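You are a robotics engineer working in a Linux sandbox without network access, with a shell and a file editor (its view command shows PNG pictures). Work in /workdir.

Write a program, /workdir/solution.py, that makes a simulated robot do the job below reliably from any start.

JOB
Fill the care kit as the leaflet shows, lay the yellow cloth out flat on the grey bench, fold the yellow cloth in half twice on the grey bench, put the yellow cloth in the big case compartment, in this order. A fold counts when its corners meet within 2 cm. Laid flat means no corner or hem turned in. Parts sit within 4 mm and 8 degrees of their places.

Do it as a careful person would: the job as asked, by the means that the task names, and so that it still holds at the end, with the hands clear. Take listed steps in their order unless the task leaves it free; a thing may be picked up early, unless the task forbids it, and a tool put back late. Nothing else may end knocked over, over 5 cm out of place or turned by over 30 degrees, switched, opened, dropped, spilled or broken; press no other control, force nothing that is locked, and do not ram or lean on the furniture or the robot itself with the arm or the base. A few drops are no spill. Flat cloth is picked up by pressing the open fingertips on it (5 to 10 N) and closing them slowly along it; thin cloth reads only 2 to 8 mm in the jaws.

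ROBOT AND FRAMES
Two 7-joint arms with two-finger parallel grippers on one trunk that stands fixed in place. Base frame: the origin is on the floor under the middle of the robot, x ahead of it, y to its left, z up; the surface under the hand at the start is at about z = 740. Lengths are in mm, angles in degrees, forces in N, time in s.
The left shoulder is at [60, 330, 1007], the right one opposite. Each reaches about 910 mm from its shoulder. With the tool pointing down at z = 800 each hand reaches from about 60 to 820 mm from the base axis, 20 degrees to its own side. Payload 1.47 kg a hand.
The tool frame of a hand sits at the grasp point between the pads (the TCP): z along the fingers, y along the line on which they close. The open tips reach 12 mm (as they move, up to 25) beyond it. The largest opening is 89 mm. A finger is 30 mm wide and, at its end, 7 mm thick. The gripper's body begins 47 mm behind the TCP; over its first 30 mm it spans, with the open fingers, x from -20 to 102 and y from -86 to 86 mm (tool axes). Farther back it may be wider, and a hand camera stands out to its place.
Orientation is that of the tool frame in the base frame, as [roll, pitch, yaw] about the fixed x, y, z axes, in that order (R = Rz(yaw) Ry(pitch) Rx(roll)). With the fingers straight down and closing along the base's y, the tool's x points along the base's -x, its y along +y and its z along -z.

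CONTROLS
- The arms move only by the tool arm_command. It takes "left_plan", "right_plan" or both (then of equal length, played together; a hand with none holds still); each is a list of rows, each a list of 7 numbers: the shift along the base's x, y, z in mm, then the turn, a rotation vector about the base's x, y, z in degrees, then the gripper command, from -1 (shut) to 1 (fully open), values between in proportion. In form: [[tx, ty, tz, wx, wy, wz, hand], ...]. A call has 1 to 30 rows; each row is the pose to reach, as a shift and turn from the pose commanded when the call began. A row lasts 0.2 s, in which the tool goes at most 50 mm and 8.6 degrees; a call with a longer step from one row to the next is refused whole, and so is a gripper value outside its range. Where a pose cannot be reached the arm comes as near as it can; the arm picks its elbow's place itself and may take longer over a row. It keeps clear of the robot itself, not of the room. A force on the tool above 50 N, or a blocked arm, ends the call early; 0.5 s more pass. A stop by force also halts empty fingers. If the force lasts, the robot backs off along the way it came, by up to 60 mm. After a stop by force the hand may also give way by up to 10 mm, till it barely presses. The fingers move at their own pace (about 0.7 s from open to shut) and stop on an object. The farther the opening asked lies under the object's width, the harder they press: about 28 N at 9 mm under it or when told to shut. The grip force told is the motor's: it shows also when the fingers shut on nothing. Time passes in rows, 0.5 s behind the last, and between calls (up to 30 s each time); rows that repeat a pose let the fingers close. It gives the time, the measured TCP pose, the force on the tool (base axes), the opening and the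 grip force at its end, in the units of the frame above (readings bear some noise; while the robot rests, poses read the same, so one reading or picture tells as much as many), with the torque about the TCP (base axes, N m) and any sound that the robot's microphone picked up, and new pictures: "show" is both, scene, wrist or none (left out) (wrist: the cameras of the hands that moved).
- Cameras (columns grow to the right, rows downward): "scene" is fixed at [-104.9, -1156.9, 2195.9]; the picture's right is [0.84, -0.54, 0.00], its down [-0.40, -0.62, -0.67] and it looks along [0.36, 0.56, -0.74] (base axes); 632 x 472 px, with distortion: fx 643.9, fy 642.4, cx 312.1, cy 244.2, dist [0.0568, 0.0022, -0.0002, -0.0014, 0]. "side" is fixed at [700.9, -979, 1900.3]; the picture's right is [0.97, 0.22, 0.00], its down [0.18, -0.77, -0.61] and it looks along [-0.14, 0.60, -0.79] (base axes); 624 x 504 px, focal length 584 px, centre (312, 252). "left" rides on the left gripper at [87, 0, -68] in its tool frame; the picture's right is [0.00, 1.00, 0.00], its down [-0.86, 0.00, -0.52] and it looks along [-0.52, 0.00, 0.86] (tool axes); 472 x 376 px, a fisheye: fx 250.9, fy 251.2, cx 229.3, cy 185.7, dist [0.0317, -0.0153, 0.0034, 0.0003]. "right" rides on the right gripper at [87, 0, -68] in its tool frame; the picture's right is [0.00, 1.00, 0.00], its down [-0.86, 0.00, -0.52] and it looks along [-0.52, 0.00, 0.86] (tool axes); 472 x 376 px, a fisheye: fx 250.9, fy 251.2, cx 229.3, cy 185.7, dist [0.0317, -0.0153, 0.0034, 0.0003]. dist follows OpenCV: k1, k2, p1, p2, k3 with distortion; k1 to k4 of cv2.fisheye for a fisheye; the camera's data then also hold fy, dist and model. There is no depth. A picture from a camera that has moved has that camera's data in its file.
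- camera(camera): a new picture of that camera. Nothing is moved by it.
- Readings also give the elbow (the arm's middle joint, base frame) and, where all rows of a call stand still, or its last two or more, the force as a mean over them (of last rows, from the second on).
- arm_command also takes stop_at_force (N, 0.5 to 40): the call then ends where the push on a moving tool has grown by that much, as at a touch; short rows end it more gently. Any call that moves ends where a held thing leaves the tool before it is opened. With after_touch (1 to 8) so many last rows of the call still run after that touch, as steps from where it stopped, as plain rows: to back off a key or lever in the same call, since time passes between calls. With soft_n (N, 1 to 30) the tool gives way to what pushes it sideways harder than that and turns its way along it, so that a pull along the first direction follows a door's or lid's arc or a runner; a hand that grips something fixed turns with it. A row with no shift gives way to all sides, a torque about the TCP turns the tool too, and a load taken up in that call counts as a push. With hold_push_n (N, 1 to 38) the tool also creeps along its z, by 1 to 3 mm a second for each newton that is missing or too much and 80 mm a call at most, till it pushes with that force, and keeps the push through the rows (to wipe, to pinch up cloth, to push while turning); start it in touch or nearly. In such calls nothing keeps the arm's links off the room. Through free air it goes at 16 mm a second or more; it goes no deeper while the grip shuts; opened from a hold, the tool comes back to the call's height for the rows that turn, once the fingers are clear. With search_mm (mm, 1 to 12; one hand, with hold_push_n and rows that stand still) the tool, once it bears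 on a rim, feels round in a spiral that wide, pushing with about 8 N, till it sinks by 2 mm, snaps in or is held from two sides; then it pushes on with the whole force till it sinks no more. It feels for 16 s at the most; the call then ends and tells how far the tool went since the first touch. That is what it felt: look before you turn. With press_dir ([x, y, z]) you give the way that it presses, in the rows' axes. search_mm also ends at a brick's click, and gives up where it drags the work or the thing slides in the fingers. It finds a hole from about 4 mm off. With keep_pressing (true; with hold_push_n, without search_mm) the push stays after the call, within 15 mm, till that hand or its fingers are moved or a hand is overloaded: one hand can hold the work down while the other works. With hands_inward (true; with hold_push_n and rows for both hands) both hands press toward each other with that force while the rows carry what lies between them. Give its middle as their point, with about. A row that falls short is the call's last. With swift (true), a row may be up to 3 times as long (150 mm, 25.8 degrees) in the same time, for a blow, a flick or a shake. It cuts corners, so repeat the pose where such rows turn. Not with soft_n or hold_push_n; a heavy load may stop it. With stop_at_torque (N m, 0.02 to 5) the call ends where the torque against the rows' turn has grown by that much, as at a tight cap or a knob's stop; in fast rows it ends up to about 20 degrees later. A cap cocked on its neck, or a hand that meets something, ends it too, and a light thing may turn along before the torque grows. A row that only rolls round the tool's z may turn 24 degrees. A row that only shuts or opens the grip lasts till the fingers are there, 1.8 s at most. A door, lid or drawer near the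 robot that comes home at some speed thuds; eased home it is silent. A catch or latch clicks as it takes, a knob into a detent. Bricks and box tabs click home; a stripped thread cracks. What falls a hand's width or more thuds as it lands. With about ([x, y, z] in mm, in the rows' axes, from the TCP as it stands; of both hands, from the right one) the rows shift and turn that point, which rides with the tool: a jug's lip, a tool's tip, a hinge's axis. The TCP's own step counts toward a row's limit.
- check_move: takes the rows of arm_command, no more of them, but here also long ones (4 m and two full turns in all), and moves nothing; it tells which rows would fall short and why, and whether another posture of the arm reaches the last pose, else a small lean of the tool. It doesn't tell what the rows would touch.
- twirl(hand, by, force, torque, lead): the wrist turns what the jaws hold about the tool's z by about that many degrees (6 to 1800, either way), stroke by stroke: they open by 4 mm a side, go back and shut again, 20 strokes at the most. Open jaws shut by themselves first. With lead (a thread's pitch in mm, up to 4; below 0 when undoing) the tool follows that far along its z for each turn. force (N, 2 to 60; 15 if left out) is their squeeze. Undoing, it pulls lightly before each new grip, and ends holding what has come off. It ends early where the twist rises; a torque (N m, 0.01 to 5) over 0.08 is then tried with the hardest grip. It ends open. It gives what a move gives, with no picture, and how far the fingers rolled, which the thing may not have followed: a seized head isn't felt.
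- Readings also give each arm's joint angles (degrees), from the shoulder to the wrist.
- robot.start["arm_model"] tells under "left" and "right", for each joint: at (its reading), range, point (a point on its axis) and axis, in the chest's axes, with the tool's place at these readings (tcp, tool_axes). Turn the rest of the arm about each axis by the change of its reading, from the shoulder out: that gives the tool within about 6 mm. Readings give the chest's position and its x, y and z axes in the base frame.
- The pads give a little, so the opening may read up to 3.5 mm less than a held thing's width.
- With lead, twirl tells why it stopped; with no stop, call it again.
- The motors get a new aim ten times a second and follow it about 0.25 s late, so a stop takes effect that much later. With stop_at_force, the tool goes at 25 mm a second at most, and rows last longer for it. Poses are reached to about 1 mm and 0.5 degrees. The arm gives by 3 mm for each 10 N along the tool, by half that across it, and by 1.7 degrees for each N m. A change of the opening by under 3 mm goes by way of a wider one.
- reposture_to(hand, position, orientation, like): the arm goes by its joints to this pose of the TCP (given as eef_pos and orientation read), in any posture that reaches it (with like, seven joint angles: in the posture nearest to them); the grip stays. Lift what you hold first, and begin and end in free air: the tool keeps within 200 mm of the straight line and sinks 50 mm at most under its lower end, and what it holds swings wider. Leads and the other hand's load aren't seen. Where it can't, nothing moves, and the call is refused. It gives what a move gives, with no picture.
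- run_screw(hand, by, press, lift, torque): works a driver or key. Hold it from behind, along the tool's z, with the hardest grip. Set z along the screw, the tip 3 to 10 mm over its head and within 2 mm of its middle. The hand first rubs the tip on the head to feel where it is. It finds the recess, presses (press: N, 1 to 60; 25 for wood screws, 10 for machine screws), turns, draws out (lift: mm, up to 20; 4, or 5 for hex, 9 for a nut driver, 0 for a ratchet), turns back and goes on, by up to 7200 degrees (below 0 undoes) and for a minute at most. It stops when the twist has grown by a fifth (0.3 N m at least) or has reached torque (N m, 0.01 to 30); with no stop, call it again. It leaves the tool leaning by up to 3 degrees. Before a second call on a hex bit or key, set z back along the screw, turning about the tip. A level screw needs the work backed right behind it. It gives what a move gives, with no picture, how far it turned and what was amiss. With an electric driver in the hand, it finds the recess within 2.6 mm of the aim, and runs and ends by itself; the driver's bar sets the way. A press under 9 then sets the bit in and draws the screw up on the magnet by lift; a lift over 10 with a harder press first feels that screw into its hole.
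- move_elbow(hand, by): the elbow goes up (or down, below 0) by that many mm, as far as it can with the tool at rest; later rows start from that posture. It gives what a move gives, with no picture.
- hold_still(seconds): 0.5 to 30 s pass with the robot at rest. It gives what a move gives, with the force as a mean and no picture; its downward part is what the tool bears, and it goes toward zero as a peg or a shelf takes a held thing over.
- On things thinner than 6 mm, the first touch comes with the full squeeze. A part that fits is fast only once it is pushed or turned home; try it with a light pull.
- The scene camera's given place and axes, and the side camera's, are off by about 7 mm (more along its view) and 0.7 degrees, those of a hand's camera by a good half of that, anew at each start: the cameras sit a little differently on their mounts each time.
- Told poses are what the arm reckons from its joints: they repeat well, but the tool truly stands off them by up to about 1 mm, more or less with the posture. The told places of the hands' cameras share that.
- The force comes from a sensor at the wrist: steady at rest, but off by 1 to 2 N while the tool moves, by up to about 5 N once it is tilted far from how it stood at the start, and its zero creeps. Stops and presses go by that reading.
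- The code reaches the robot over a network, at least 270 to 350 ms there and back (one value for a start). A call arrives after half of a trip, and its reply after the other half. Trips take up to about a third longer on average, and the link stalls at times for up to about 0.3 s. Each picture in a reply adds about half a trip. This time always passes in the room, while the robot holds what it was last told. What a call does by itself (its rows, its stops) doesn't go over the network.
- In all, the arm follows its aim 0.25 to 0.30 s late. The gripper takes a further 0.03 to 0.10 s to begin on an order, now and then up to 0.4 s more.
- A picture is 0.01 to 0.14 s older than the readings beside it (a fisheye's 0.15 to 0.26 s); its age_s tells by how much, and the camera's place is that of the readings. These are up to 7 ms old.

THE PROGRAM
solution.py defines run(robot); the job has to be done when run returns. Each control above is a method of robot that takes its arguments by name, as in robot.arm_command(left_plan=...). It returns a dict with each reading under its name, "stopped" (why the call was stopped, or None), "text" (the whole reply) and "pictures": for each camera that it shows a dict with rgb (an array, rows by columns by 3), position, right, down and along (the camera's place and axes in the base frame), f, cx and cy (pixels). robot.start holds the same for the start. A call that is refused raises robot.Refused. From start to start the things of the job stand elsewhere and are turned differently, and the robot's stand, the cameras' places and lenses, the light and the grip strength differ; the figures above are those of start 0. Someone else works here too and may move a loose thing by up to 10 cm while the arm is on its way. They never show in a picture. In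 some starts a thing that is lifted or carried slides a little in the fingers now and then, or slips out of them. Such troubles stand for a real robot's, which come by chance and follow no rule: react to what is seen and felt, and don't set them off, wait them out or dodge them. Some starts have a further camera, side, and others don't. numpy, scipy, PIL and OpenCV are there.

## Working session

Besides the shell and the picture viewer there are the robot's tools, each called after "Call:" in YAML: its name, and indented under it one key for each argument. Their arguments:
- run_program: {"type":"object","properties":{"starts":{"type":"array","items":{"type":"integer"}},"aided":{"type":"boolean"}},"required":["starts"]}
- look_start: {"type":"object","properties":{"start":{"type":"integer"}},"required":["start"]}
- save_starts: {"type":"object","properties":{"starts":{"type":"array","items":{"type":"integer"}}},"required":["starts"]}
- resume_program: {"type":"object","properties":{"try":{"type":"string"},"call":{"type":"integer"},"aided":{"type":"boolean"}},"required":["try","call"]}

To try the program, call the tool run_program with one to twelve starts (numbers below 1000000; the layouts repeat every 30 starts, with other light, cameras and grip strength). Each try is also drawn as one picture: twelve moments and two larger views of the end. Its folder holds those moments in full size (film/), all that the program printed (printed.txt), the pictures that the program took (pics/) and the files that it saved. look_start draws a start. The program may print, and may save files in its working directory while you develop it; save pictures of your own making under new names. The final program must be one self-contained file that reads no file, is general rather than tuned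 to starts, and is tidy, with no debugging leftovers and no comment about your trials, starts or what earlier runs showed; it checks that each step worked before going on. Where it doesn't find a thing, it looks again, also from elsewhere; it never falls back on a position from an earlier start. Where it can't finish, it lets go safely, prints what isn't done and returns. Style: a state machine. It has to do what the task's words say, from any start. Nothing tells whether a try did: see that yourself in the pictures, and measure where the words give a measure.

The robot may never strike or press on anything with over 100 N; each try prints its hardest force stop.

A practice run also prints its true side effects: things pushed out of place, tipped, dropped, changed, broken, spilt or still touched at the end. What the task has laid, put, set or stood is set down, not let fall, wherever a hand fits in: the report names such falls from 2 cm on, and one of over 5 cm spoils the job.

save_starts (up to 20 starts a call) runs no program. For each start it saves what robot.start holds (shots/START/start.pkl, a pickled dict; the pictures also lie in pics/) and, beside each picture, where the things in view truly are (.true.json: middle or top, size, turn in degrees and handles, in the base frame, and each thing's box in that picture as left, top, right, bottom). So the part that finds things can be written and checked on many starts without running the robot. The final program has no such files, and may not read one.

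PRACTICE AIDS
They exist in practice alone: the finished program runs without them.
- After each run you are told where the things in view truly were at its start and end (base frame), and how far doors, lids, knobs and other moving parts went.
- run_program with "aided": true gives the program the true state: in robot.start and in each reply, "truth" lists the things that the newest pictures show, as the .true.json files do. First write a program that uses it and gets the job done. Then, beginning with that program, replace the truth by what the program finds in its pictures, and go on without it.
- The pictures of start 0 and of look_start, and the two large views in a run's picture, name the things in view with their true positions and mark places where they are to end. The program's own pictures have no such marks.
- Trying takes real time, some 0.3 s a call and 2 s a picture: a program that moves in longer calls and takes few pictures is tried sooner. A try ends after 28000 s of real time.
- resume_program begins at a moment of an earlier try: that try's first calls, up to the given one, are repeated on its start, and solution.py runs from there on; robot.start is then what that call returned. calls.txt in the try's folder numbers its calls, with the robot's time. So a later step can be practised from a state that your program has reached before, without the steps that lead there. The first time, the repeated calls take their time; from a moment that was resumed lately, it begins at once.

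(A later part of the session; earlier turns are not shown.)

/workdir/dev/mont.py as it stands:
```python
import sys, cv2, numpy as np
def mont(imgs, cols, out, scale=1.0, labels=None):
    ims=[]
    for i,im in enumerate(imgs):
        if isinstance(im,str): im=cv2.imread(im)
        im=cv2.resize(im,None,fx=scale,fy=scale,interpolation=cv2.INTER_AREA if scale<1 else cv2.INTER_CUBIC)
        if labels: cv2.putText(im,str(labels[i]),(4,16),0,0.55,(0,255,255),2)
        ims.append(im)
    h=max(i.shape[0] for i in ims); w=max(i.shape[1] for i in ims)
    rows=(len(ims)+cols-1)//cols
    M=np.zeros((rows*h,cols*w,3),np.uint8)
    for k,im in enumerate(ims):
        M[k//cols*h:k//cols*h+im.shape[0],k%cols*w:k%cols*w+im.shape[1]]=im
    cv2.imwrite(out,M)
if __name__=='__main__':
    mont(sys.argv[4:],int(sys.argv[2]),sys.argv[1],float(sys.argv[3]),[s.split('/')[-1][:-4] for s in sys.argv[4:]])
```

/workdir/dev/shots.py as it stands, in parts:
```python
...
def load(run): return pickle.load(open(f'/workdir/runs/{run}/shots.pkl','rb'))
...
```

View /workdir/v/a.png

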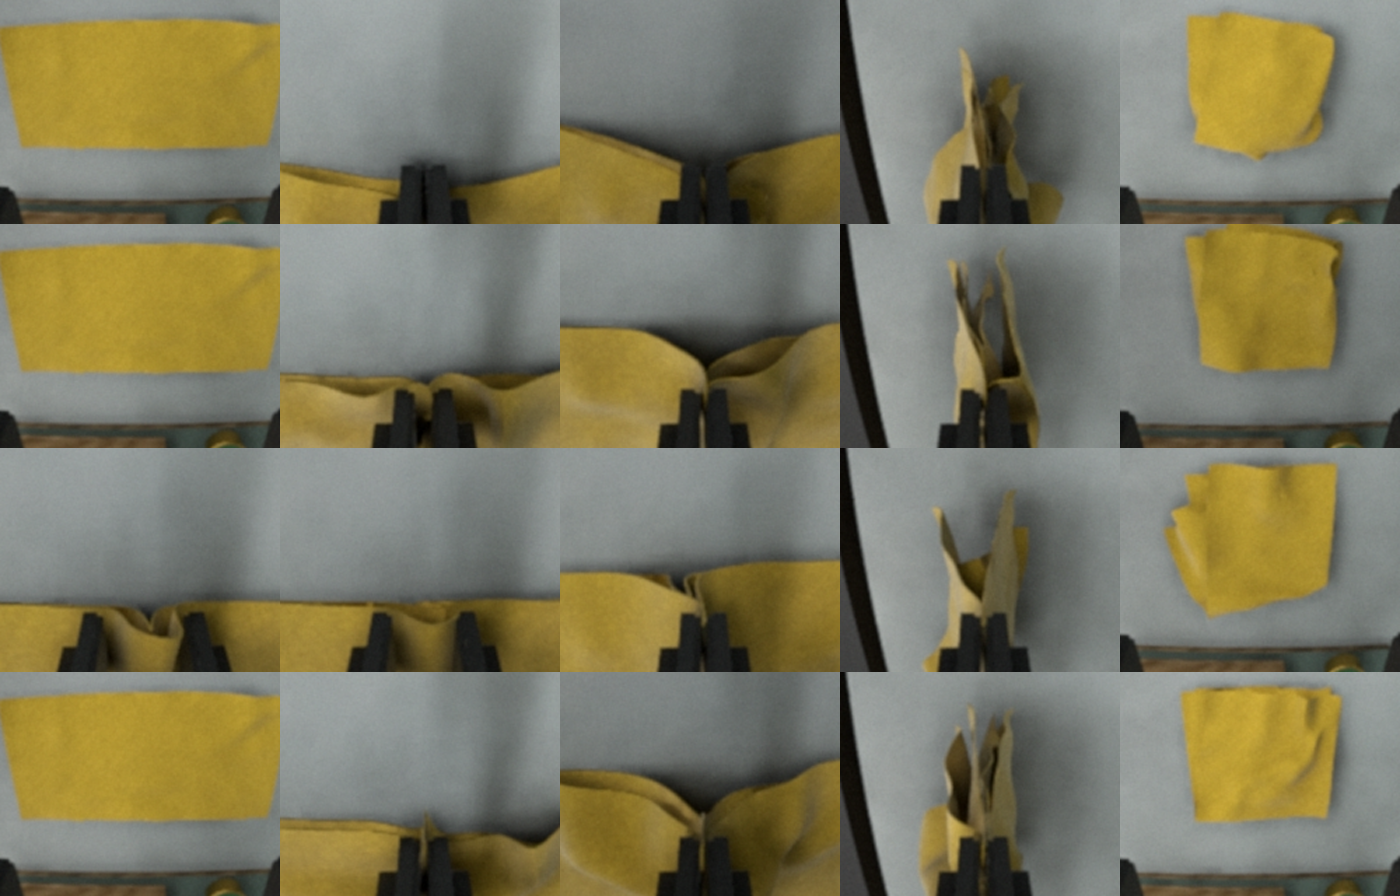

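```bash
cd /workdir; ls; ls dev src; cat src/a_geometry.py; cat src/b_motion.py
```

```text
dev
mk
pics
runs
shots
solution.py
src
start0
v
dev:
base.py
c.py
camu.py
e1.py
e10.py
e11.py
e12.py
e13.py
e14.py
e15.py
e16.py
e17.py
e18.py
e19.py
e2.py
e3.py
e4.py
e5.py
e6.py
e7.py
e8.py
e9.py
lay.py
log.py
mont.py
shots.py
sum.py
trail.py
truth.py

src:
a_geometry.py
b_motion.py
import time

import cv2
import numpy as np
from scipy import ndimage, optimize
from scipy.spatial.transform import Rotation

# Lengths are in mm, angles in degrees, forces in N; places are in the base frame.
BENCH_Z = 740.0
HANDS = ("left", "right")
UP = np.array([0.0, 0.0, 1.0])
FULLY_OPEN = 88.8


class Trouble(Exception):
    """A step did not work; the state that began it decides what comes next."""


# ------------------------------------------------------------------ geometry

def vec(*parts):
    return np.hstack(parts).astype(float)


def norm(v):
    return np.linalg.norm(v, axis=-1)


def unit(v):
    v = np.asarray(v, float)
    return v / np.maximum(norm(v), 1e-9)[..., None]


def turn(rotation_vector):
    return Rotation.from_rotvec(rotation_vector, degrees=True).as_matrix()


def turn_vector(matrix):
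    return Rotation.from_matrix(matrix).as_rotvec(degrees=True)


def swing(a, b):
    """The shortest turn that takes direction a to direction b."""
    axis = np.cross(a, b)
    return turn(unit(axis) * np.degrees(np.arctan2(norm(axis), np.dot(a, b))))


def angle_between(a, b):
    return np.degrees(np.arccos(np.clip(np.sum(unit(a) * unit(b), axis=-1), -1, 1)))


def bearing(v):
    return np.degrees(np.arctan2(v[1], v[0]))


def toward(angle):
    return np.array([np.cos(np.radians(angle)), np.sin(np.radians(angle))])


def wrap(angle, period=360.0):
    return (angle + period / 2) % period - period / 2


def down(yaw, lean=(0.0, 0.0)):
    """Tool axes with the fingers down. The camera rides on the side opposite to the yaw's
    direction; the fingertips are swung along the level vector lean by its length in degrees."""
    return turn([lean[1], -lean[0], 0]) @ turn([0, 0, yaw]) @ np.diag([-1.0, 1.0, -1.0])


def yaw_and_lean(axes):
    lean = swing(-UP, axes[:, 2])
    about = turn_vector(lean)
    return bearing(-(lean.T @ axes)[:, 0]), np.array([-about[1], about[0]])


def tip_reach(opening):
    """How far the fingertips stand out beyond the TCP."""
    return float(np.interp(opening, [0, 15, 30, 50, 70, 89], [25.0, 25.5, 25.1, 23.2, 19.1, 12.5]))


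# ---------------------------------------------------------------------- arms

class ArmModel:
    """Kinematics of one arm, to tell beforehand what it can reach."""

    def __init__(self, start, hand):
        model = start["arm_model"][hand]
        chest, axes = np.array(start["chest position"]), np.array(start["chest axes"]).T
        self.at = np.array(model["at"])
        self.low, self.high = np.array(model["range"]).T
        self.points = chest + np.array(model["point"]) @ axes.T
        self.axes = np.array(model["axis"]) @ axes.T
        self.tcp = chest + axes @ model["tcp"]
        self.tool = axes @ np.array(model["tool_axes"]).T
        self.shoulder = self.points[0]
        self.side = 1.0 if hand == "left" else -1.0

    def forward(self, joints):
        """The TCP, the tool's axes, and each joint's point and axis."""
        total, shift, points, axes = np.eye(3), np.zeros(3), [], []
        for point, axis, own in zip(self.points, self.axes, turn(self.axes * (joints - self.at)[:, None])):
            points.append(total @ point + shift)
            axes.append(total @ axis)
            total = total @ own
            shift = points[-1] - total @ point
        return total @ self.tcp + shift, total @ self.tool, np.array(points), np.array(axes)

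    def solve(self, place, tool, joints, margin=4.0):
        """Joint angles near the given ones for a pose, with the elbow kept up; None if out of reach."""
        joints = np.array(joints, float)
        for _ in range(40):
            tcp, now, points, axes = self.forward(joints)
            miss = vec((place - tcp) / 5, turn_vector(tool @ now.T))
            if norm(miss) < 0.2:
                return joints
            jacobian = np.vstack([np.cross(axes, tcp - points).T * np.radians(1) / 5, axes.T])
            inverse = jacobian.T @ np.linalg.inv(jacobian @ jacobian.T + 0.02 * np.eye(6))
            step = inverse @ miss
            joints = np.clip(joints + step * min(1.0, 20 / np.abs(step).max()), self.low + margin, self.high - margin)
        return None

    def heading(self, place):
        return bearing(place[:2] - self.shoulder[:2])

    def posture(self, place, tool):
        """The elbow-up posture for a pose, or None."""
        wrist = place - 247 * tool[:, 2]
        twist = (yaw_and_lean(tool)[0] - self.heading(wrist)) % 360
        seed = [-self.side * self.heading(wrist), 10, 0, 100, 0, 70, self.side * np.clip(twist - 180, -165, 165)]
        return self.solve(place, tool, seed)


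class Arms:
    """Moves the hands through absolute poses and keeps the newest readings."""

    def __init__(self, robot):
        self.robot = robot
        self.readings = robot.start
        self.model = {hand: ArmModel(robot.start, hand) for hand in HANDS}
        self.asked = {hand: FULLY_OPEN if self.opening(hand) > 85 else 0.0 for hand in HANDS}

    def place(self, hand):
        return np.array(self.readings[hand + "_eef_pos"], float)

    def tool(self, hand):
        return Rotation.from_euler("xyz", self.readings[hand + "_orientation"], degrees=True).as_matrix()

    def opening(self, hand):
        return self.readings[hand + "_width"]

    def force(self, hand):
        return np.array(self.readings[hand + "_force"], float)

    def joints(self, hand):
        return np.array(self.readings[hand + "_joint angles"], float)

    def call(self, control, **arguments):
        try:
            reply = getattr(self.robot, control)(**arguments)
        except self.robot.Refused as refusal:
            raise Trouble(f"{control} was refused: {refusal}")
        if "left_eef_pos" in reply:
            self.readings = reply
        return reply

    def grip_value(self, hand):
        return float(np.clip(2 * self.asked[hand] / FULLY_OPEN - 1, -1, 1))

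    def present_pose(self, hand):
        """Place, yaw and lean, the yaw counted as the last joint is wound."""
        model, place, tool = self.model[hand], self.place(hand), self.tool(hand)
        yaw, lean = yaw_and_lean(tool)
        wound = model.heading(place - 247 * tool[:, 2]) + 180 + model.side * self.joints(hand)[6]
        return vec(place, wound + wrap(yaw - wound), lean)

    def wound_pose(self, hand, place, tool, before):
        """The same for a pose to come: the yaw is wound so that the last joint stays in its range."""
        if tool is None:
            return vec(place, before[3:])
        yaw, lean = yaw_and_lean(tool)
        heading = self.model[hand].heading(np.asarray(place) - 247 * tool[:, 2])
        near = before[3] + wrap(yaw - before[3])
        return vec(place, near if -12 < near - heading < 372 else heading + (yaw - heading) % 360, lean)

    def move(self, step=45.0, wait=0, turn_step=8.0, **options):
        """Takes left and/or right through lists of (place, tool axes or None), leg by leg together.
        Returns why it stopped early, or None."""
        legs = {hand: options.pop(hand) for hand in HANDS if hand in options}
        poses = {hand: [self.present_pose(hand)] for hand in legs}
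        for leg in zip(*legs.values()):
            ends = {hand: self.wound_pose(hand, *goal, poses[hand][-1]) for hand, goal in zip(legs, leg)}
            changes = [ends[hand] - poses[hand][-1] for hand in legs]
            count = int(np.ceil(max(max(norm(c[:3]) / step, (abs(c[3]) + norm(c[4:])) / turn_step, 1) for c in changes)))
            for hand in legs:
                poses[hand] += list(np.linspace(poses[hand][-1], ends[hand], count + 1)[1:])
        todo = {hand: poses[hand][1:] + poses[hand][-1:] * wait for hand in legs}
        while any(todo.values()):
            plans = {hand: self.rows_for(hand, todo[hand][:30]) for hand in legs}
            count = min(len(rows) for rows in plans.values())
            reply = self.call("arm_command", **{hand + "_plan": plans[hand][:count] for hand in legs}, **options)
            if reply["stopped"]:
                return reply["stopped"]
            for hand in legs:
                if norm(self.place(hand) - todo[hand][count - 1][:3]) > 12 or f"{hand} hand out of reach" in reply["text"]:
                    return f"the {hand} hand fell short"
                todo[hand] = todo[hand][count:]
        return None

    def rows_for(self, hand, poses):
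        place, tool, yaw = self.place(hand), self.tool(hand), self.present_pose(hand)[3]
        rows = []
        for pose in poses:
            if abs(pose[3] - yaw) > 165:
                break
            rows.append([*map(float, pose[:3] - place), *map(float, turn_vector(down(pose[3], pose[4:]) @ tool.T)),
                         self.grip_value(hand)])
        return rows

    def go(self, **legs_and_options):
        """Like move, for ways that have to be gone to their end."""
        stopped = self.move(**legs_and_options)
        if stopped:
            raise Trouble(stopped)

    def set_fingers(self, openings, steps=1, lead_in=0, **options):
        """Brings the fingers of some hands to these openings in some even steps, with the arms at rest."""
        plans = {}
        for hand, opening in openings.items():
            first = self.asked[hand] if self.asked[hand] > self.opening(hand) - 2 else self.opening(hand)
            plans[hand + "_plan"] = [[0] * 6 + [self.grip_value(hand)]] * lead_in
            for self.asked[hand] in np.linspace(first, opening, steps + 1)[1:]:
                plans[hand + "_plan"].append([0] * 6 + [self.grip_value(hand)])
            plans[hand + "_plan"].append([0] * 6 + [self.grip_value(hand)])
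        return self.call("arm_command", **plans, **options)

    def reposture(self, hand, place, tool):
        """Brings an arm into its elbow-up posture; both ends have to lie in free air."""
        like = self.model[hand].posture(place, tool)
        if like is None:
            raise Trouble(f"the {hand} arm has no posture for {np.round(place)}")
        self.call("reposture_to", hand=hand, position=list(map(float, place)), like=list(map(float, like)),
                  orientation=list(map(float, Rotation.from_matrix(tool).as_euler("xyz", degrees=True))))
```

```bash
cd /workdir; cat dev/log.py dev/c.py; cat dev/e16.py dev/e17.py; cat mk
```

```text
IDS={0: [390.2, 37.1, 1080.1], 1: [446.7, 120.7, 1045.0], 2: [458.3, 64.5, 1003.2], 3: [436.1, 154.7, 1043.3], 4: [375.2, 111.3, 1082.3], 5: [443.9, 130.0, 1006.1], 6: [385.0, 71.3, 1082.6], 7: [427.5, 177.1, 1065.0], 8: [465.5, 258.7, 1006.6], 9: [376.8, 105.6, 1073.5], 10: [409.2, 216.1, 1054.6], 11: [409.6, 215.2, 1024.5], 12: [413.9, 205.7, 1073.8], 13: [453.0, 95.2, 1008.0], 14: [381.1, 91.6, 1056.9], 15: [445.9, 123.8, 1014.9], 16: [388.1, 52.9, 1072.0], 17: [447.7, 117.7, 1051.4], 18: [422.3, 190.7, 1086.5], 19: [415.1, 205.7, 1058.5], 20: [479.5, 235.7, 1010.5], 21: [437.2, 151.9, 1048.4], 22: [362.3, 147.7, 1094.4], 23: [375.9, 107.7, 1091.6], 24: [469.9, 138.4, 1002.6], 25: [416.9, 200.3, 1069.5], 26: [429.4, 174.6, 1070.9], 27: [390.4, 31.1, 1095.3], 28: [365.9, 139.4, 1097.1], 29: [451.9, 99.5, 1050.6]}

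import pickle, builtins
def which(robot): return min(IDS,key=lambda i: np.linalg.norm(np.subtract(IDS[i],robot.start['left_eef_pos'])))
LOG = open('log.txt', 'w'); TRUTH = {}; SHOTS = []
def log(*a): print(*a, file=LOG, flush=True)
def note(rep):
    for t in rep.get('truth') or []: TRUTH[t['name']] = t
    for name, p in (rep.get('pictures') or {}).items():
        SHOTS.append(dict(name=name, pic=p, truth=rep.get('truth'), readings={k: v for k, v in (rep if 'left_eef_pos' in rep else LAST[0]).items() if k not in ('pictures', 'truth')}))
LAST = [None]
class Spy:
    def __init__(s, robot):
        s._r = robot; s.start = robot.start; s.Refused = robot.Refused; s.n = 0; LAST[0] = robot.start; note(robot.start)
    def __getattr__(s, name):
        def f(**k):
            t = time.time(); s.n += 1
            try: rep = getattr(s._r, name)(**k)
            except s.Refused as e:
                log('  #', s.n, name, 'REFUSED', e); raise
            note(rep)
            hs = [h for h in HANDS if h + '_plan' in k or k.get('hand') == h]
            if 'left_eef_pos' in rep: LAST[0] = rep
            extra = [l for l in rep['text'].split('\n') if 'reach' in l or 'sound' in l or 'heard' in l or 'short' in l]
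            log(f"  #{s.n} [{rep.get('clock')} r{time.time()-t:.0f}] {name[:7]}", k.get('camera', ''), f'shot{len(SHOTS)-1}' if rep.get('pictures') else '', *[f"{h[0].upper()} {rep[h+'_eef_pos']} y{yaw_and_lean(Rotation.from_euler('xyz', rep[h+'_orientation'], degrees=True).as_matrix())[0]:.0f} j7 {rep[h+'_joint angles'][6]:.0f} w{rep[h+'_width']} F{rep[h+'_force']}" for h in hs if h + '_eef_pos' in rep], (rep['stopped'] or '')[:75], *extra)
            return rep
        return f
def dump(): pickle.dump(SHOTS, open('shots.pkl', 'wb'))
def ticket(name):
    import os
    for n in range(100):
        try: os.mkdir(f'/tmp/ticket_{name}_{n}'); return n
        except FileExistsError: pass

def corners(): return np.array(TRUTH['yellow cloth']['own_corners'], float)
def report(tag):
    t = TRUTH['yellow cloth']; c = corners()
    log('CLOTH', tag, c.astype(int).tolist(), t['lies_open'], t['top_z'])
    return c
def gaps(tag):
    c = corners(); log('GAP', tag, {f'{i}{j}': int(norm(c[i] - c[j])) for i, j in ((0, 3), (1, 2), (0, 1), (2, 3), (0, 2), (1, 3))})
SIDE = {'left': 1, 'right': -1}
def line(a):
    d = (a.place('left') - a.place('right'))[:2]
    return (a.place('left') + a.place('right')) / 2, bearing(d), norm(d) / 2
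def apart(a, ctr, z=930):
    m, b, half = line(a)
    a.go(**{h: [(vec(a.place(h)[:2], max(a.place(h)[2], 850)), None), (vec(m[:2] + s * toward(b) * max(half, 140), max(a.place(h)[2], 880)), None), (vec(ctr[0], ctr[1] + 175 * s, z), None)] for h, s in SIDE.items()})
def look(a, ctr, tag):
    apart(a, ctr)
    a.asked['left'] = 88.8
    a.go(left=[(vec(ctr[0], ctr[1] + 60, 1020), down(-90))], right=[(vec(ctr[0], ctr[1] - 300, 980), None)], wait=1)
    a.call('camera', camera='left')
    return report(tag)
def approach(a, spots, w, thick):
    """spots: hand -> (tip place xy, tool axes)"""
    for h in spots: a.asked[h] = w
    m = np.mean([p for p, R in spots.values()], axis=0)
    if len(spots) == 2:
        a.go(**{h: [(vec(m[0], m[1] + 175 * SIDE[h], 900), None), (vec(m[0], m[1] + 175 * SIDE[h], 900), R), (vec(m + unit(p - m) * max(130, norm(p - m)), 880), None)] for h, (p, R) in spots.items()})
    tcp = {h: vec(p, 740 + thick + 1.5) - R[:, 2] * tip_reach(w) for h, (p, R) in spots.items()}
    a.go(**{h: [(tcp[h] + [0, 0, 80], R), (tcp[h] + [0, 0, 22], None)] for h, (p, R) in spots.items()})
    a.go(step=11, **{h: [(tcp[h], None)] for h in spots})
def press(a, hands, push, w_end, shift=(0, 0), per=6, lead=4, **k):
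    plans = {}
    for h in hands:
        w0 = a.asked[h] if a.asked[h] > 0 else a.opening(h); n = max(1, int(abs(w_end - w0) / per))
        d = shift[h] if isinstance(shift, dict) else shift
        plans[h + '_plan'] = [[0] * 6 + [a.grip_value(h)]] * lead + [[float(d[0] * f), float(d[1] * f), 0, 0, 0, 0, 2 * (w0 + (w_end - w0) * f) / 88.8 - 1] for f in [*np.arange(1, n + 1) / n, 1]]
        a.asked[h] = w_end
    n = max(map(len, plans.values()))
    a.call('arm_command', hold_push_n=push, **{h: p + p[-1:] * (n - len(p)) for h, p in plans.items()}, **k)
def lift(a, hands, by=22, **k):
    a.move(step=10, **k, **{h: [(a.place(h) + [0, 0, by], None)] for h in hands})
    log('WIDTH', [a.opening(h) for h in hands])
    return all(a.opening(h) > 0.9 for h in hands)
def pinch(a, spots, w=40, push=7, thick=1, shift=(0, 0)):
    approach(a, spots, w, thick)
    press(a, spots, push, 0, shift, per=8 if thick == 1 else 6)
    return lift(a, spots)
def carry(a, way, half, b, yaws, out=0, **k):
    """way: list of (middle of the fingertips, lean vector)"""
    legs = {}
    for h, s in SIDE.items():
        legs[h] = []
        for m, lean in way:
            R = down(yaws[h], vec(lean) - s * toward(b) * (out if h == 'left' else 0))
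            legs[h].append((vec(m) + vec(toward(b), 0) * half * s - 25 * R[:, 2], R))
    a.go(**legs, **k)
def lay(a, L, end, u, tilt, thick, floor=740, clear=20, drag=25, stretch=False, yaws=None, out=0, show=None, lean0=0):
    m, b, half = line(a); b2 = b + wrap(bearing(u) + 90 - b, 180)
    yaws = yaws or {h: yaw_and_lean(a.tool(h))[0] + b2 - b for h in HANDS}
    top = floor + L; s = end - u * (L + drag); z = -u * tilt * lean0
    a.go(step=25, **{h: [(vec(a.place(h)[:2], top + 25 + clear if L < 200 else 880), None)] for h in HANDS})
    if stretch: half = min(half, 115)
    carry(a, [(vec(s - u * 15, top + clear), z)], half, b2, yaws, step=30, wait=2, out=out, **({'show': show} if show else {}))
    if show: log('HANG', (np.mean([a.place(h)[2] for h in HANDS]) - 25 - corners()[:, 2]).astype(int).tolist())
    if stretch:
        a.move(step=4, stop_at_force=1.5, **{h: [(a.place(h) + vec(toward(b2), 0) * sd * (165 - half), None)] for h, sd in SIDE.items()})
        half = line(a)[2] - 3; log('SPAN', 2 * half)
    carry(a, [(vec(s - u * 15, top + 8), z), (vec(s, top - 12), z), (vec(s + u * (L - 25), floor + 25), -u * tilt * 0.8), (vec(end, floor + 2 + 1.5 * thick + tilt / 12), -u * tilt)], half, b2, yaws, step=18 if L < 200 else 28, wait=1, out=out)
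def let_go(a, w=16, hands=HANDS):
    a.set_fingers({h: w for h in hands}, steps=1)
    a.go(step=12, **{h: [(a.place(h) - 40 * a.tool(h)[:, 2], None)] for h in hands})
def unpinch(a, w, shift, hands=HANDS, push=4):
    press(a, hands, push, w, shift, per=9)
    a.move(step=12, **{h: [(a.place(h) + [0, 0, 40], None)] for h in hands})
def run(robot):
    try: work(robot)
    except Trouble as t: log('TROUBLE', t)
    finally: dump()
def corner_spot(c, k, inset=24):
    d = unit(c[k][:2] - np.array(TRUTH['yellow cloth']['centre'][:2]))
    return c[k][:2] - inset * d, bearing(d)
def smooth(a, c, kl, kr, u, extra, variant):
    """drag corners kl, kr along u to where a flat square has them"""
    c = c[:, :2]; others = [k for k in range(4) if k not in (kl, kr)]
    v = vec(0, 1); base = max(c[k] @ u for k in others) + 312 + extra
    base = max(base, max(c[kl] @ u, c[kr] @ u) + 8)
    mid = (c[kl] + c[kr]) @ v / 2
    spots, shift = {}, {}
    for h, k in (('left', kl), ('right', kr)):
        d = unit(u + SIDE[h] * v); shift[h] = u * base + v * (mid + SIDE[h] * 158) - c[k]
        spots[h] = (c[k] - d * (17 if variant == 0 else 25), down(bearing(d) + (180 if u[0] > 0 else 0)))
    w0, w1 = (0, 0) if variant == 0 else (24, 50)
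    approach(a, spots, w0, 1)
    n = int(max(norm(s) for s in shift.values()) / 6) + 2
    plans = {h + '_plan': [[0] * 6 + [a.grip_value(h)]] * 4 + [[float(shift[h][0] * f), float(shift[h][1] * f), 0, 0, 0, 0, 2 * (w0 + (w1 - w0) * f) / 88.8 - 1] for f in [*np.arange(1, min(n, 24) + 1) / min(n, 24), 1]] for h in HANDS}
    for h in HANDS: a.asked[h] = w1
    a.call('arm_command', hold_push_n=3, **plans)
    a.move(step=12, **{h: [(a.place(h) + [0, 0, 40], None)] for h in HANDS})
STARTS = [1, 3, 4, 5, 6, 12, 16, 19, 20, 9, 24, 15]
def outline(u, v):
    """extent of the outline along u and v: (lo_u, hi_u, lo_v, hi_v)"""
    q = np.array(TRUTH['yellow cloth']['corners'])[:, :2]; pu, pv = np.sort(q @ u), np.sort(q @ v)
    return pu[:2].mean(), pu[2:].mean(), pv[:2].mean(), pv[2:].mean()
def hang(tag, a):
    log('HANG', tag, (a.place('left')[2] - 25 - corners()[:, 2]).astype(int).tolist())
def to_strip(a, X, Y, idx):
    ex, ey = vec(1, 0), vec(0, 1)
    c = corners()
    for attempt in range(3):
        p, y = corner_spot(c, 3)
        if pinch(a, {'left': (p, down(y))}):
            goal = p + np.clip(vec(X + 40, Y - 60) - p, [-100, -260], [50, -70])
            a.go(step=25, left=[(vec(goal, 775), None), (vec(goal, 768), None)])
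            let_go(a, 30, ['left']); c = look(a, (X + 60, Y + 60), 'fetched'); break
        let_go(a, 30, ['left']); c = look(a, (X + 60, Y + 60), 'missed')
    for attempt in range(3):
        pl, yl = corner_spot(c, 2, 22); pr, yr = corner_spot(c, 3, 22)
        if pinch(a, {'left': (pl, down(yl + 180)), 'right': (pr, down(yr + 180))}, w=38): break
        a.go(**{h: [(vec(a.place(h)[:2], 769), None)] for h in HANDS}); let_go(a, 30); c = look(a, (X + 60, Y + 60), 'missed')
    lay(a, 282, vec(X + 120, Y), ex, 0, 1, stretch=True, yaws={'left': 225, 'right': 135})
    unpinch(a, 50, (0, 0))
    c = look(a, (X, Y), 'flat1')
    if TRUTH['yellow cloth']['lies_open'] < 0.78: raise Trouble('not flat')
    for attempt in range(2):
        smooth(a, c, 2, 3, ex, 3, 1); c = look(a, (X, Y), 'A')
        if TRUTH['yellow cloth']['lies_open'] > 0.975: break
        smooth(a, c, 1, 0, -ex, 3, 1); c = look(a, (X, Y), 'B')
        if TRUTH['yellow cloth']['lies_open'] > 0.96: break
    c = c[:, :2]; v = unit(c[1] + c[2] - c[0] - c[3]); b = bearing(v); w = [40, 26, 52][idx % 3]; log('VARIANT f1', w)
    pinch(a, {'left': ((c[1] + c[2]) / 2 - 18 * v, down(b + 180)), 'right': ((c[0] + c[3]) / 2 + 18 * v, down(b))}, w=w, push=5)
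    lay(a, 150 - w / 3, vec(X + 60, Y), ex, 25, 1); let_go(a)
    c = look(a, (X, Y), 'fold1'); gaps('fold1')
    return c
def work(robot):
    a = Arms(Spy(robot)); me = which(robot); idx = STARTS.index(me)
    cx, cy = TRUTH['care kit case']['centre'][:2]
    X, Y = max(cx + 45, 420), cy + 420; ex, ey = vec(1, 0), vec(0, 1)
    a.reposture('right', vec(cx + 60, cy + 50, 1000), down(-60))
    c = to_strip(a, X, Y, idx)
    w, push, pre = [(52, 3, 0), (56, 3, 0), (48, 3, 0), (52, 6, 0), (52, 3, (54, 30)), (66, 3, (52, 26))][idx // 2]; log('VARIANT f2', w, push, pre)
    c = c[:, :2]; v = unit(c[1] + c[2] - c[0] - c[3]); n = vec(v[1], -v[0]); e = c.mean(0); b = bearing(n)
    spots = {'left': (e + n * 142, down(b + 180)), 'right': (e + n * 16, down(b))}
    if pre:
        approach(a, spots, pre[0], 2); press(a, HANDS, 3, pre[1]); lift(a, HANDS, 30); a.set_fingers({h: w for h in HANDS})
        a.go(step=11, **{h: [(vec(a.place(h)[:2], 740 + tip_reach(w) + 3.5), None)] for h in HANDS})
        press(a, HANDS, push, 0); lift(a, HANDS)
    else: pinch(a, spots, w, push, 2)
    L = 160 - w / 2 - ((pre[0] - pre[1]) / 2 if pre else 0)
    lay(a, L, vec(X - 18, Y - 40), -ey, 25, 2, show='wrist'); let_go(a, 20)
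    c = look(a, (X, Y), 'fold2'); gaps('fold2')
    for k in range(3):
        mode, d, push = [('edge', 18, 5), ('on', 52, 3), ('edge', 28, 5), ('on', 40, 3), ('edge', 40, 10), ('edge', 28, 12)][(idx + 2 * k + idx // 6) % 6]; log('VARIANT c', mode, d, push)
        x0, x1, y0, y1 = outline(ex, ey); ym = (y0 + y1) / 2
        if mode == 'edge': w = d + 14; x = x1 - d + w / 2; shift = -ex * w / 2; lean = 4; L = 156 - d; keep = d * 0.7
        else: w = d; x = x1 - 8 - w / 2; shift = (0, 0); lean = 0; L = 156 - 8 - w; keep = 8 + w * 0.8
        pinch(a, {'left': (vec(x, ym + 63), down(270, -ex * lean)), 'right': (vec(x, ym - 63), down(90, -ex * lean))}, w, push, 4, shift=shift)
        if k < 2: lay(a, L + 8, vec(X + 60 - keep, Y), ex, 25, 4, show='wrist')
        else: lay(a, L + 8, vec(cx + 78 - keep, cy + 63), ex, 20, 4, floor=757, clear=45, drag=10, out=10 if cx > 400 else 0, show='wrist')
        let_go(a, 24)
        if k < 2: look(a, (X, Y), 'again')
        else: apart(a, (cx, cy + 130)); a.go(right=[(vec(cx, cy + 23, 950), None)], show='wrist'); report('case')
        gaps('c')
def outline(u, v):
    q = np.array(TRUTH['yellow cloth']['corners'])[:, :2]; pu, pv = np.sort(q @ u), np.sort(q @ v)
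    return pu[:2].mean(), pu[2:].mean(), pv[:2].mean(), pv[2:].mean()
def work(robot):
    a = Arms(Spy(robot)); a.call('camera', camera='left'); t = ticket('e17')
    cx, cy = 393, -350; ex, ey = vec(1, 0), vec(0, 1); report('before'); gaps('before')
    x0, x1, y0, y1 = outline(ex, ey); log('OUTLINE', x0, x1, y0, y1); xm = (x0 + x1) / 2
    a.go(left=[(vec(cx + 60, cy + 520, 1020), None)])
    if t == 0:
        a.asked['right'] = 60
        a.go(right=[(vec(x0 - 50, y0, 900), down(0)), (vec(x0 - 45, y0 + 5, 790), down(0))], wait=2, show='wrist')
        a.go(right=[(vec(x0 - 50, y0, 900), down(0))])
    tilt, w, depth = [(35, 36, 6), (20, 44, 2), (45, 36, 10)][t]; log('VARIANT', tilt, w, depth)
    R = down(180, ey * tilt); across = R[:, 1] * np.sign(R[2, 1])
    a.asked['right'] = w
    def tcp(edge, w): return edge + across * w / 2 - R[:, 2] * tip_reach(w)
    low = vec(xm, y0 + depth, 740 + 7 * np.sin(np.radians(tilt)) + 1)
    a.go(right=[(tcp(low, w) + [0, -25, 90], R), (tcp(low, w) + [0, -25, 15], None)])
    a.go(step=8, wait=1, show='wrist', right=[(tcp(low, w) + [0, -20, 0], None), (tcp(low, w), None)])
    a.set_fingers({'right': 0}, steps=5, show='wrist'); log('WIDTH', a.opening('right'))
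    p = a.place('right') + 25 * R[:, 2]
    def go(*tips, **k): a.go(step=12, right=[(vec(q) - 25 * R[:, 2], None) for q in tips], **k)
    go((cx, cy + 270, 765), wait=1, show='both'); report('near'); gaps('near')
    go((cx, cy + 200, 815), (cx, cy + 150, 822), wait=1, show='both'); report('rim')
    go((cx, cy + 60, 810), wait=1, show='both'); report('over')
    go((cx, cy - 8, 800), (cx, cy - 12, 772), wait=1, show='both'); report('in')
    let_go(a, 24, ['right'])
    a.go(right=[(vec(cx, cy + 23, 950), down(90))], wait=1, show='wrist'); report('case'); gaps('case')
#!/bin/sh
cat src/a_*.py src/b_*.py dev/log.py dev/c.py dev/$1.py > solution.py
```

```bash
cd /workdir; cat dev/camu.py dev/shots.py dev/truth.py; ls shots/0 shots/0/pics; python3 -c "
import json
d=json.load(open('shots/0/pics/000_right.true.json'))
print(json.dumps(d)[:5000])"
```

```text
import numpy as np, cv2, json
def load(png):
    c=json.load(open(png[:-4]+'.json')); c['rgb']=cv2.imread(png)[:,:,::-1].copy(); return c
def project(c,P):
    P=np.asarray(P,float)-np.asarray(c['position'])
    x,y,z=P@np.asarray(c['right']),P@np.asarray(c['down']),P@np.asarray(c['along'])
    d=c.get('dist',[0]*5)
    if c.get('model')=='fisheye':
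        r=np.hypot(x,y)+1e-9; t=np.arctan2(r,z); t2=t*t
        s=t*(1+t2*(d[0]+t2*(d[1]+t2*(d[2]+t2*d[3]))))/r; u,v=x*s,y*s
    else:
        a,b=x/z,y/z; r2=a*a+b*b; k=1+r2*(d[0]+r2*(d[1]+r2*d[4]))
        u=a*k+2*d[2]*a*b+d[3]*(r2+2*a*a); v=b*k+d[2]*(r2+2*b*b)+2*d[3]*a*b
    return np.stack([c['cx']+c['f']*u,c['cy']+c.get('fy',c['f'])*v],-1)
def top(c,ctr,half,z,res=1.0):
    n=int(2*half/res); g=(np.arange(n)-(n-1)/2)*res
    X=ctr[0]-g[:,None]+0*g[None,:]; Y=ctr[1]-g[None,:]+0*g[:,None]
    uv=project(c,np.stack([X,Y,0*X+z],-1)).astype(np.float32)
    im=cv2.remap(c['rgb'],uv[...,0],uv[...,1],cv2.INTER_CUBIC)
    return im[:,:,::-1].copy(), (lambda p:(int(round((ctr[1]-p[1])/res+(n-1)/2)),int(round((ctr[0]-p[0])/res+(n-1)/2))))
import pickle,re,sys,cv2,numpy as np
sys.path.insert(0,'/workdir/dev')
from mont import mont
def load(run): return pickle.load(open(f'/workdir/runs/{run}/shots.pkl','rb'))
def tagged(run):
    out=[];last=None
    for l in open(f'/workdir/runs/{run}/log.txt'):
        m=re.search(r'shot(\d+)',l)
        if m: last=int(m.group(1))
        if l.startswith('CLOTH'): out.append((l.split()[1],last))
    return out
def bgr(s): return np.ascontiguousarray(np.asarray(s['pic']['rgb'])[:,:,::-1])
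if __name__=='__main__':
    out=sys.argv[1]; ims=[];lab=[]
    cols=int(sys.argv[2]); sc=float(sys.argv[3])
    for a in sys.argv[4:]:
        run,sel=a.split(':'); S=load(run)
        for t in sel.split(','):
            if t.isdigit(): ims.append(bgr(S[int(t)])); lab.append(f'{run[4:]} {t} {S[int(t)]["name"]}')
            else:
                for tag,i in tagged(run):
                    if tag==t or t=='all': ims.append(bgr(S[i])); lab.append(f'{run[4:]} {tag}')
    mont(ims,cols,out,sc,lab)
import json,glob,os
def truth(i):
    T={}
    for f in glob.glob(f'/workdir/shots/{i}/pics/*.true.json'):
        for t in json.load(open(f))['things']: T[t['name']]=t
    return T
shots/0:
pics
start.pkl

shots/0/pics:
000_left.json
000_left.png
000_left.true.json
000_right.json
000_right.png
000_right.true.json
000_scene.json
000_scene.png
000_scene.true.json
000_side.json
000_side.png
000_side.true.json
{"time_s": 0.0, "things": [{"name": "wax tin", "centre": [499.0, -196.0, 760.0], "size": [55.0, 55.0, 26.0], "yaw": 71.0, "tilt": 17, "foot_top_z": [737.0, 782.0], "box": [238, 153, 275, 188]}, {"name": "round sponge", "centre": [502.0, -603.0, 761.0], "size": [42.0, 42.0, 30.0], "yaw": -96.0, "tilt": 21, "foot_top_z": [738.0, 783.0], "box": [33, 162, 56, 187]}, {"name": "oil bottle", "centre": [573.0, -247.0, 790.0], "size": [30.0, 30.0, 76.0], "yaw": 93.0, "tilt": 0, "foot_top_z": [752.0, 828.0], "box": [217, 199, 234, 238]}, {"name": "grease tub", "centre": [509.0, -367.0, 770.0], "size": [36.0, 36.0, 36.0], "yaw": 22.0, "tilt": 0, "foot_top_z": [752.0, 788.0], "box": [139, 164, 165, 194]}, {"name": "paint bottle", "centre": [597.0, -495.0, 777.0], "size": [24.0, 24.0, 50.0], "yaw": 13.0, "tilt": 0, "foot_top_z": [752.0, 802.0], "box": [88, 209, 109, 234]}, {"name": "saddle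 brush", "centre": [669.0, -324.0, 756.0], "size": [94.0, 30.0, 33.0], "yaw": -92.0, "tilt": 180, "foot_top_z": [740.0, 773.0], "box": [165, 233, 212, 256]}, {"name": "yellow cloth", "centre": [426.0, 172.0, 757.0], "corners": [[325.0, 210.0, 741.0], [300.0, 163.0, 742.0], [557.0, 140.0, 762.0], [565.0, 238.0, 749.0]], "top_z": 791.0, "own_corners": [[300.0, 163.0, 742.0], [402.0, 167.0, 741.0], [568.0, 227.0, 741.0], [397.0, 110.0, 741.0]], "lies_open": 0.26, "box": [392, 57, 482, 203]}, {"name": "grey bench", "top": [585.0, -200.0, 740.0], "size": [1290.0, 790.0], "yaw": -90.0}, {"name": "big case compartment", "top": [343.0, -337.0, 757.0], "size": [204.0, 200.0], "yaw": -90.0}, {"name": "care kit work board", "centre": [415.0, -400.0, 746.0], "size": [370.0, 370.0, 12.0], "yaw": -90.0, "tilt": 0, "foot_top_z": [740.0, 752.0], "box": [0, -8, 251, 216]}, {"name": "care kit case", "centre": [343.0, -400.0, 767.0], "size": [342.0, 212.0, 30.0], "yaw": -90.0, "tilt": 0, "foot_top_z": [752.0, 782.0], "box": [-5, -8, 239, 158]}]}
```

View /workdir/start0/pics/000_right.png

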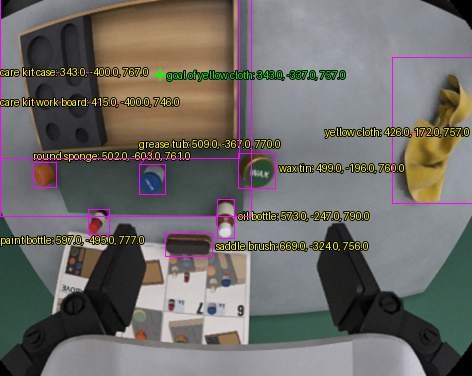

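View /workdir/start0/pics/000_side.png

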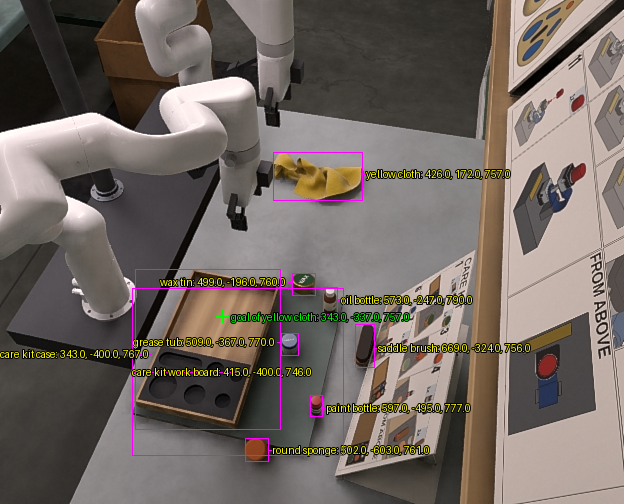

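```bash
cd /workdir; ls runs/ | tr '\n' ' '; ls runs/003_start6/pics | tr '\n' ' '; ls v; python3 dev/shots.py v/a.png 2 1.5 007_start24:7,8,9,10
```

```text
003_start6 004_start5 004_start6 005_start13 005_start16 005_start24 005_start27 005_start29 005_start6 006_start6 007_start24 008_start1 008_start15 008_start16 008_start20 008_start24 008_start25 008_start29 008_start3 008_start4 008_start5 008_start6 008_start9 009_start3 010_start3 011_start3 012_start3 013_start3 014_start3 015_start3 016_start3 017_start3 018_start3 019_start3 020_start3 021_start1 021_start12 021_start14 021_start17 021_start19 021_start20 021_start21 021_start25 021_start3 021_start4 021_start5 021_start7 022_start1 022_start12 022_start16 022_start19 022_start20 022_start21 022_start24 022_start25 022_start3 022_start4 022_start5 022_start6 023_start3 024_start3 025_start3 026_start1 026_start12 026_start15 026_start16 026_start19 026_start20 026_start24 026_start3 026_start4 026_start5 026_start6 026_start9 027_start9 028_start3 029_start3 030_start3 031_start3 032_start3 000_left.json 000_left.png 000_right.json 000_right.png 000_scene.json 000_scene.png 000_side.json 000_side.png 001_right.json 001_right.png 002_right.json 002_right.png 003_right.json 003_right.png 005_right.json 005_right.png 006_right.json 006_right.png 007_right.json 007_right.png 010_left.json 010_left.png 011_left.json 011_left.png 018_left.json 018_left.png 035_left.json 035_left.png 046_left.json 046_left.png 049_left.json 049_left.png 049_scene.json 049_scene.png a.png
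b.png
```

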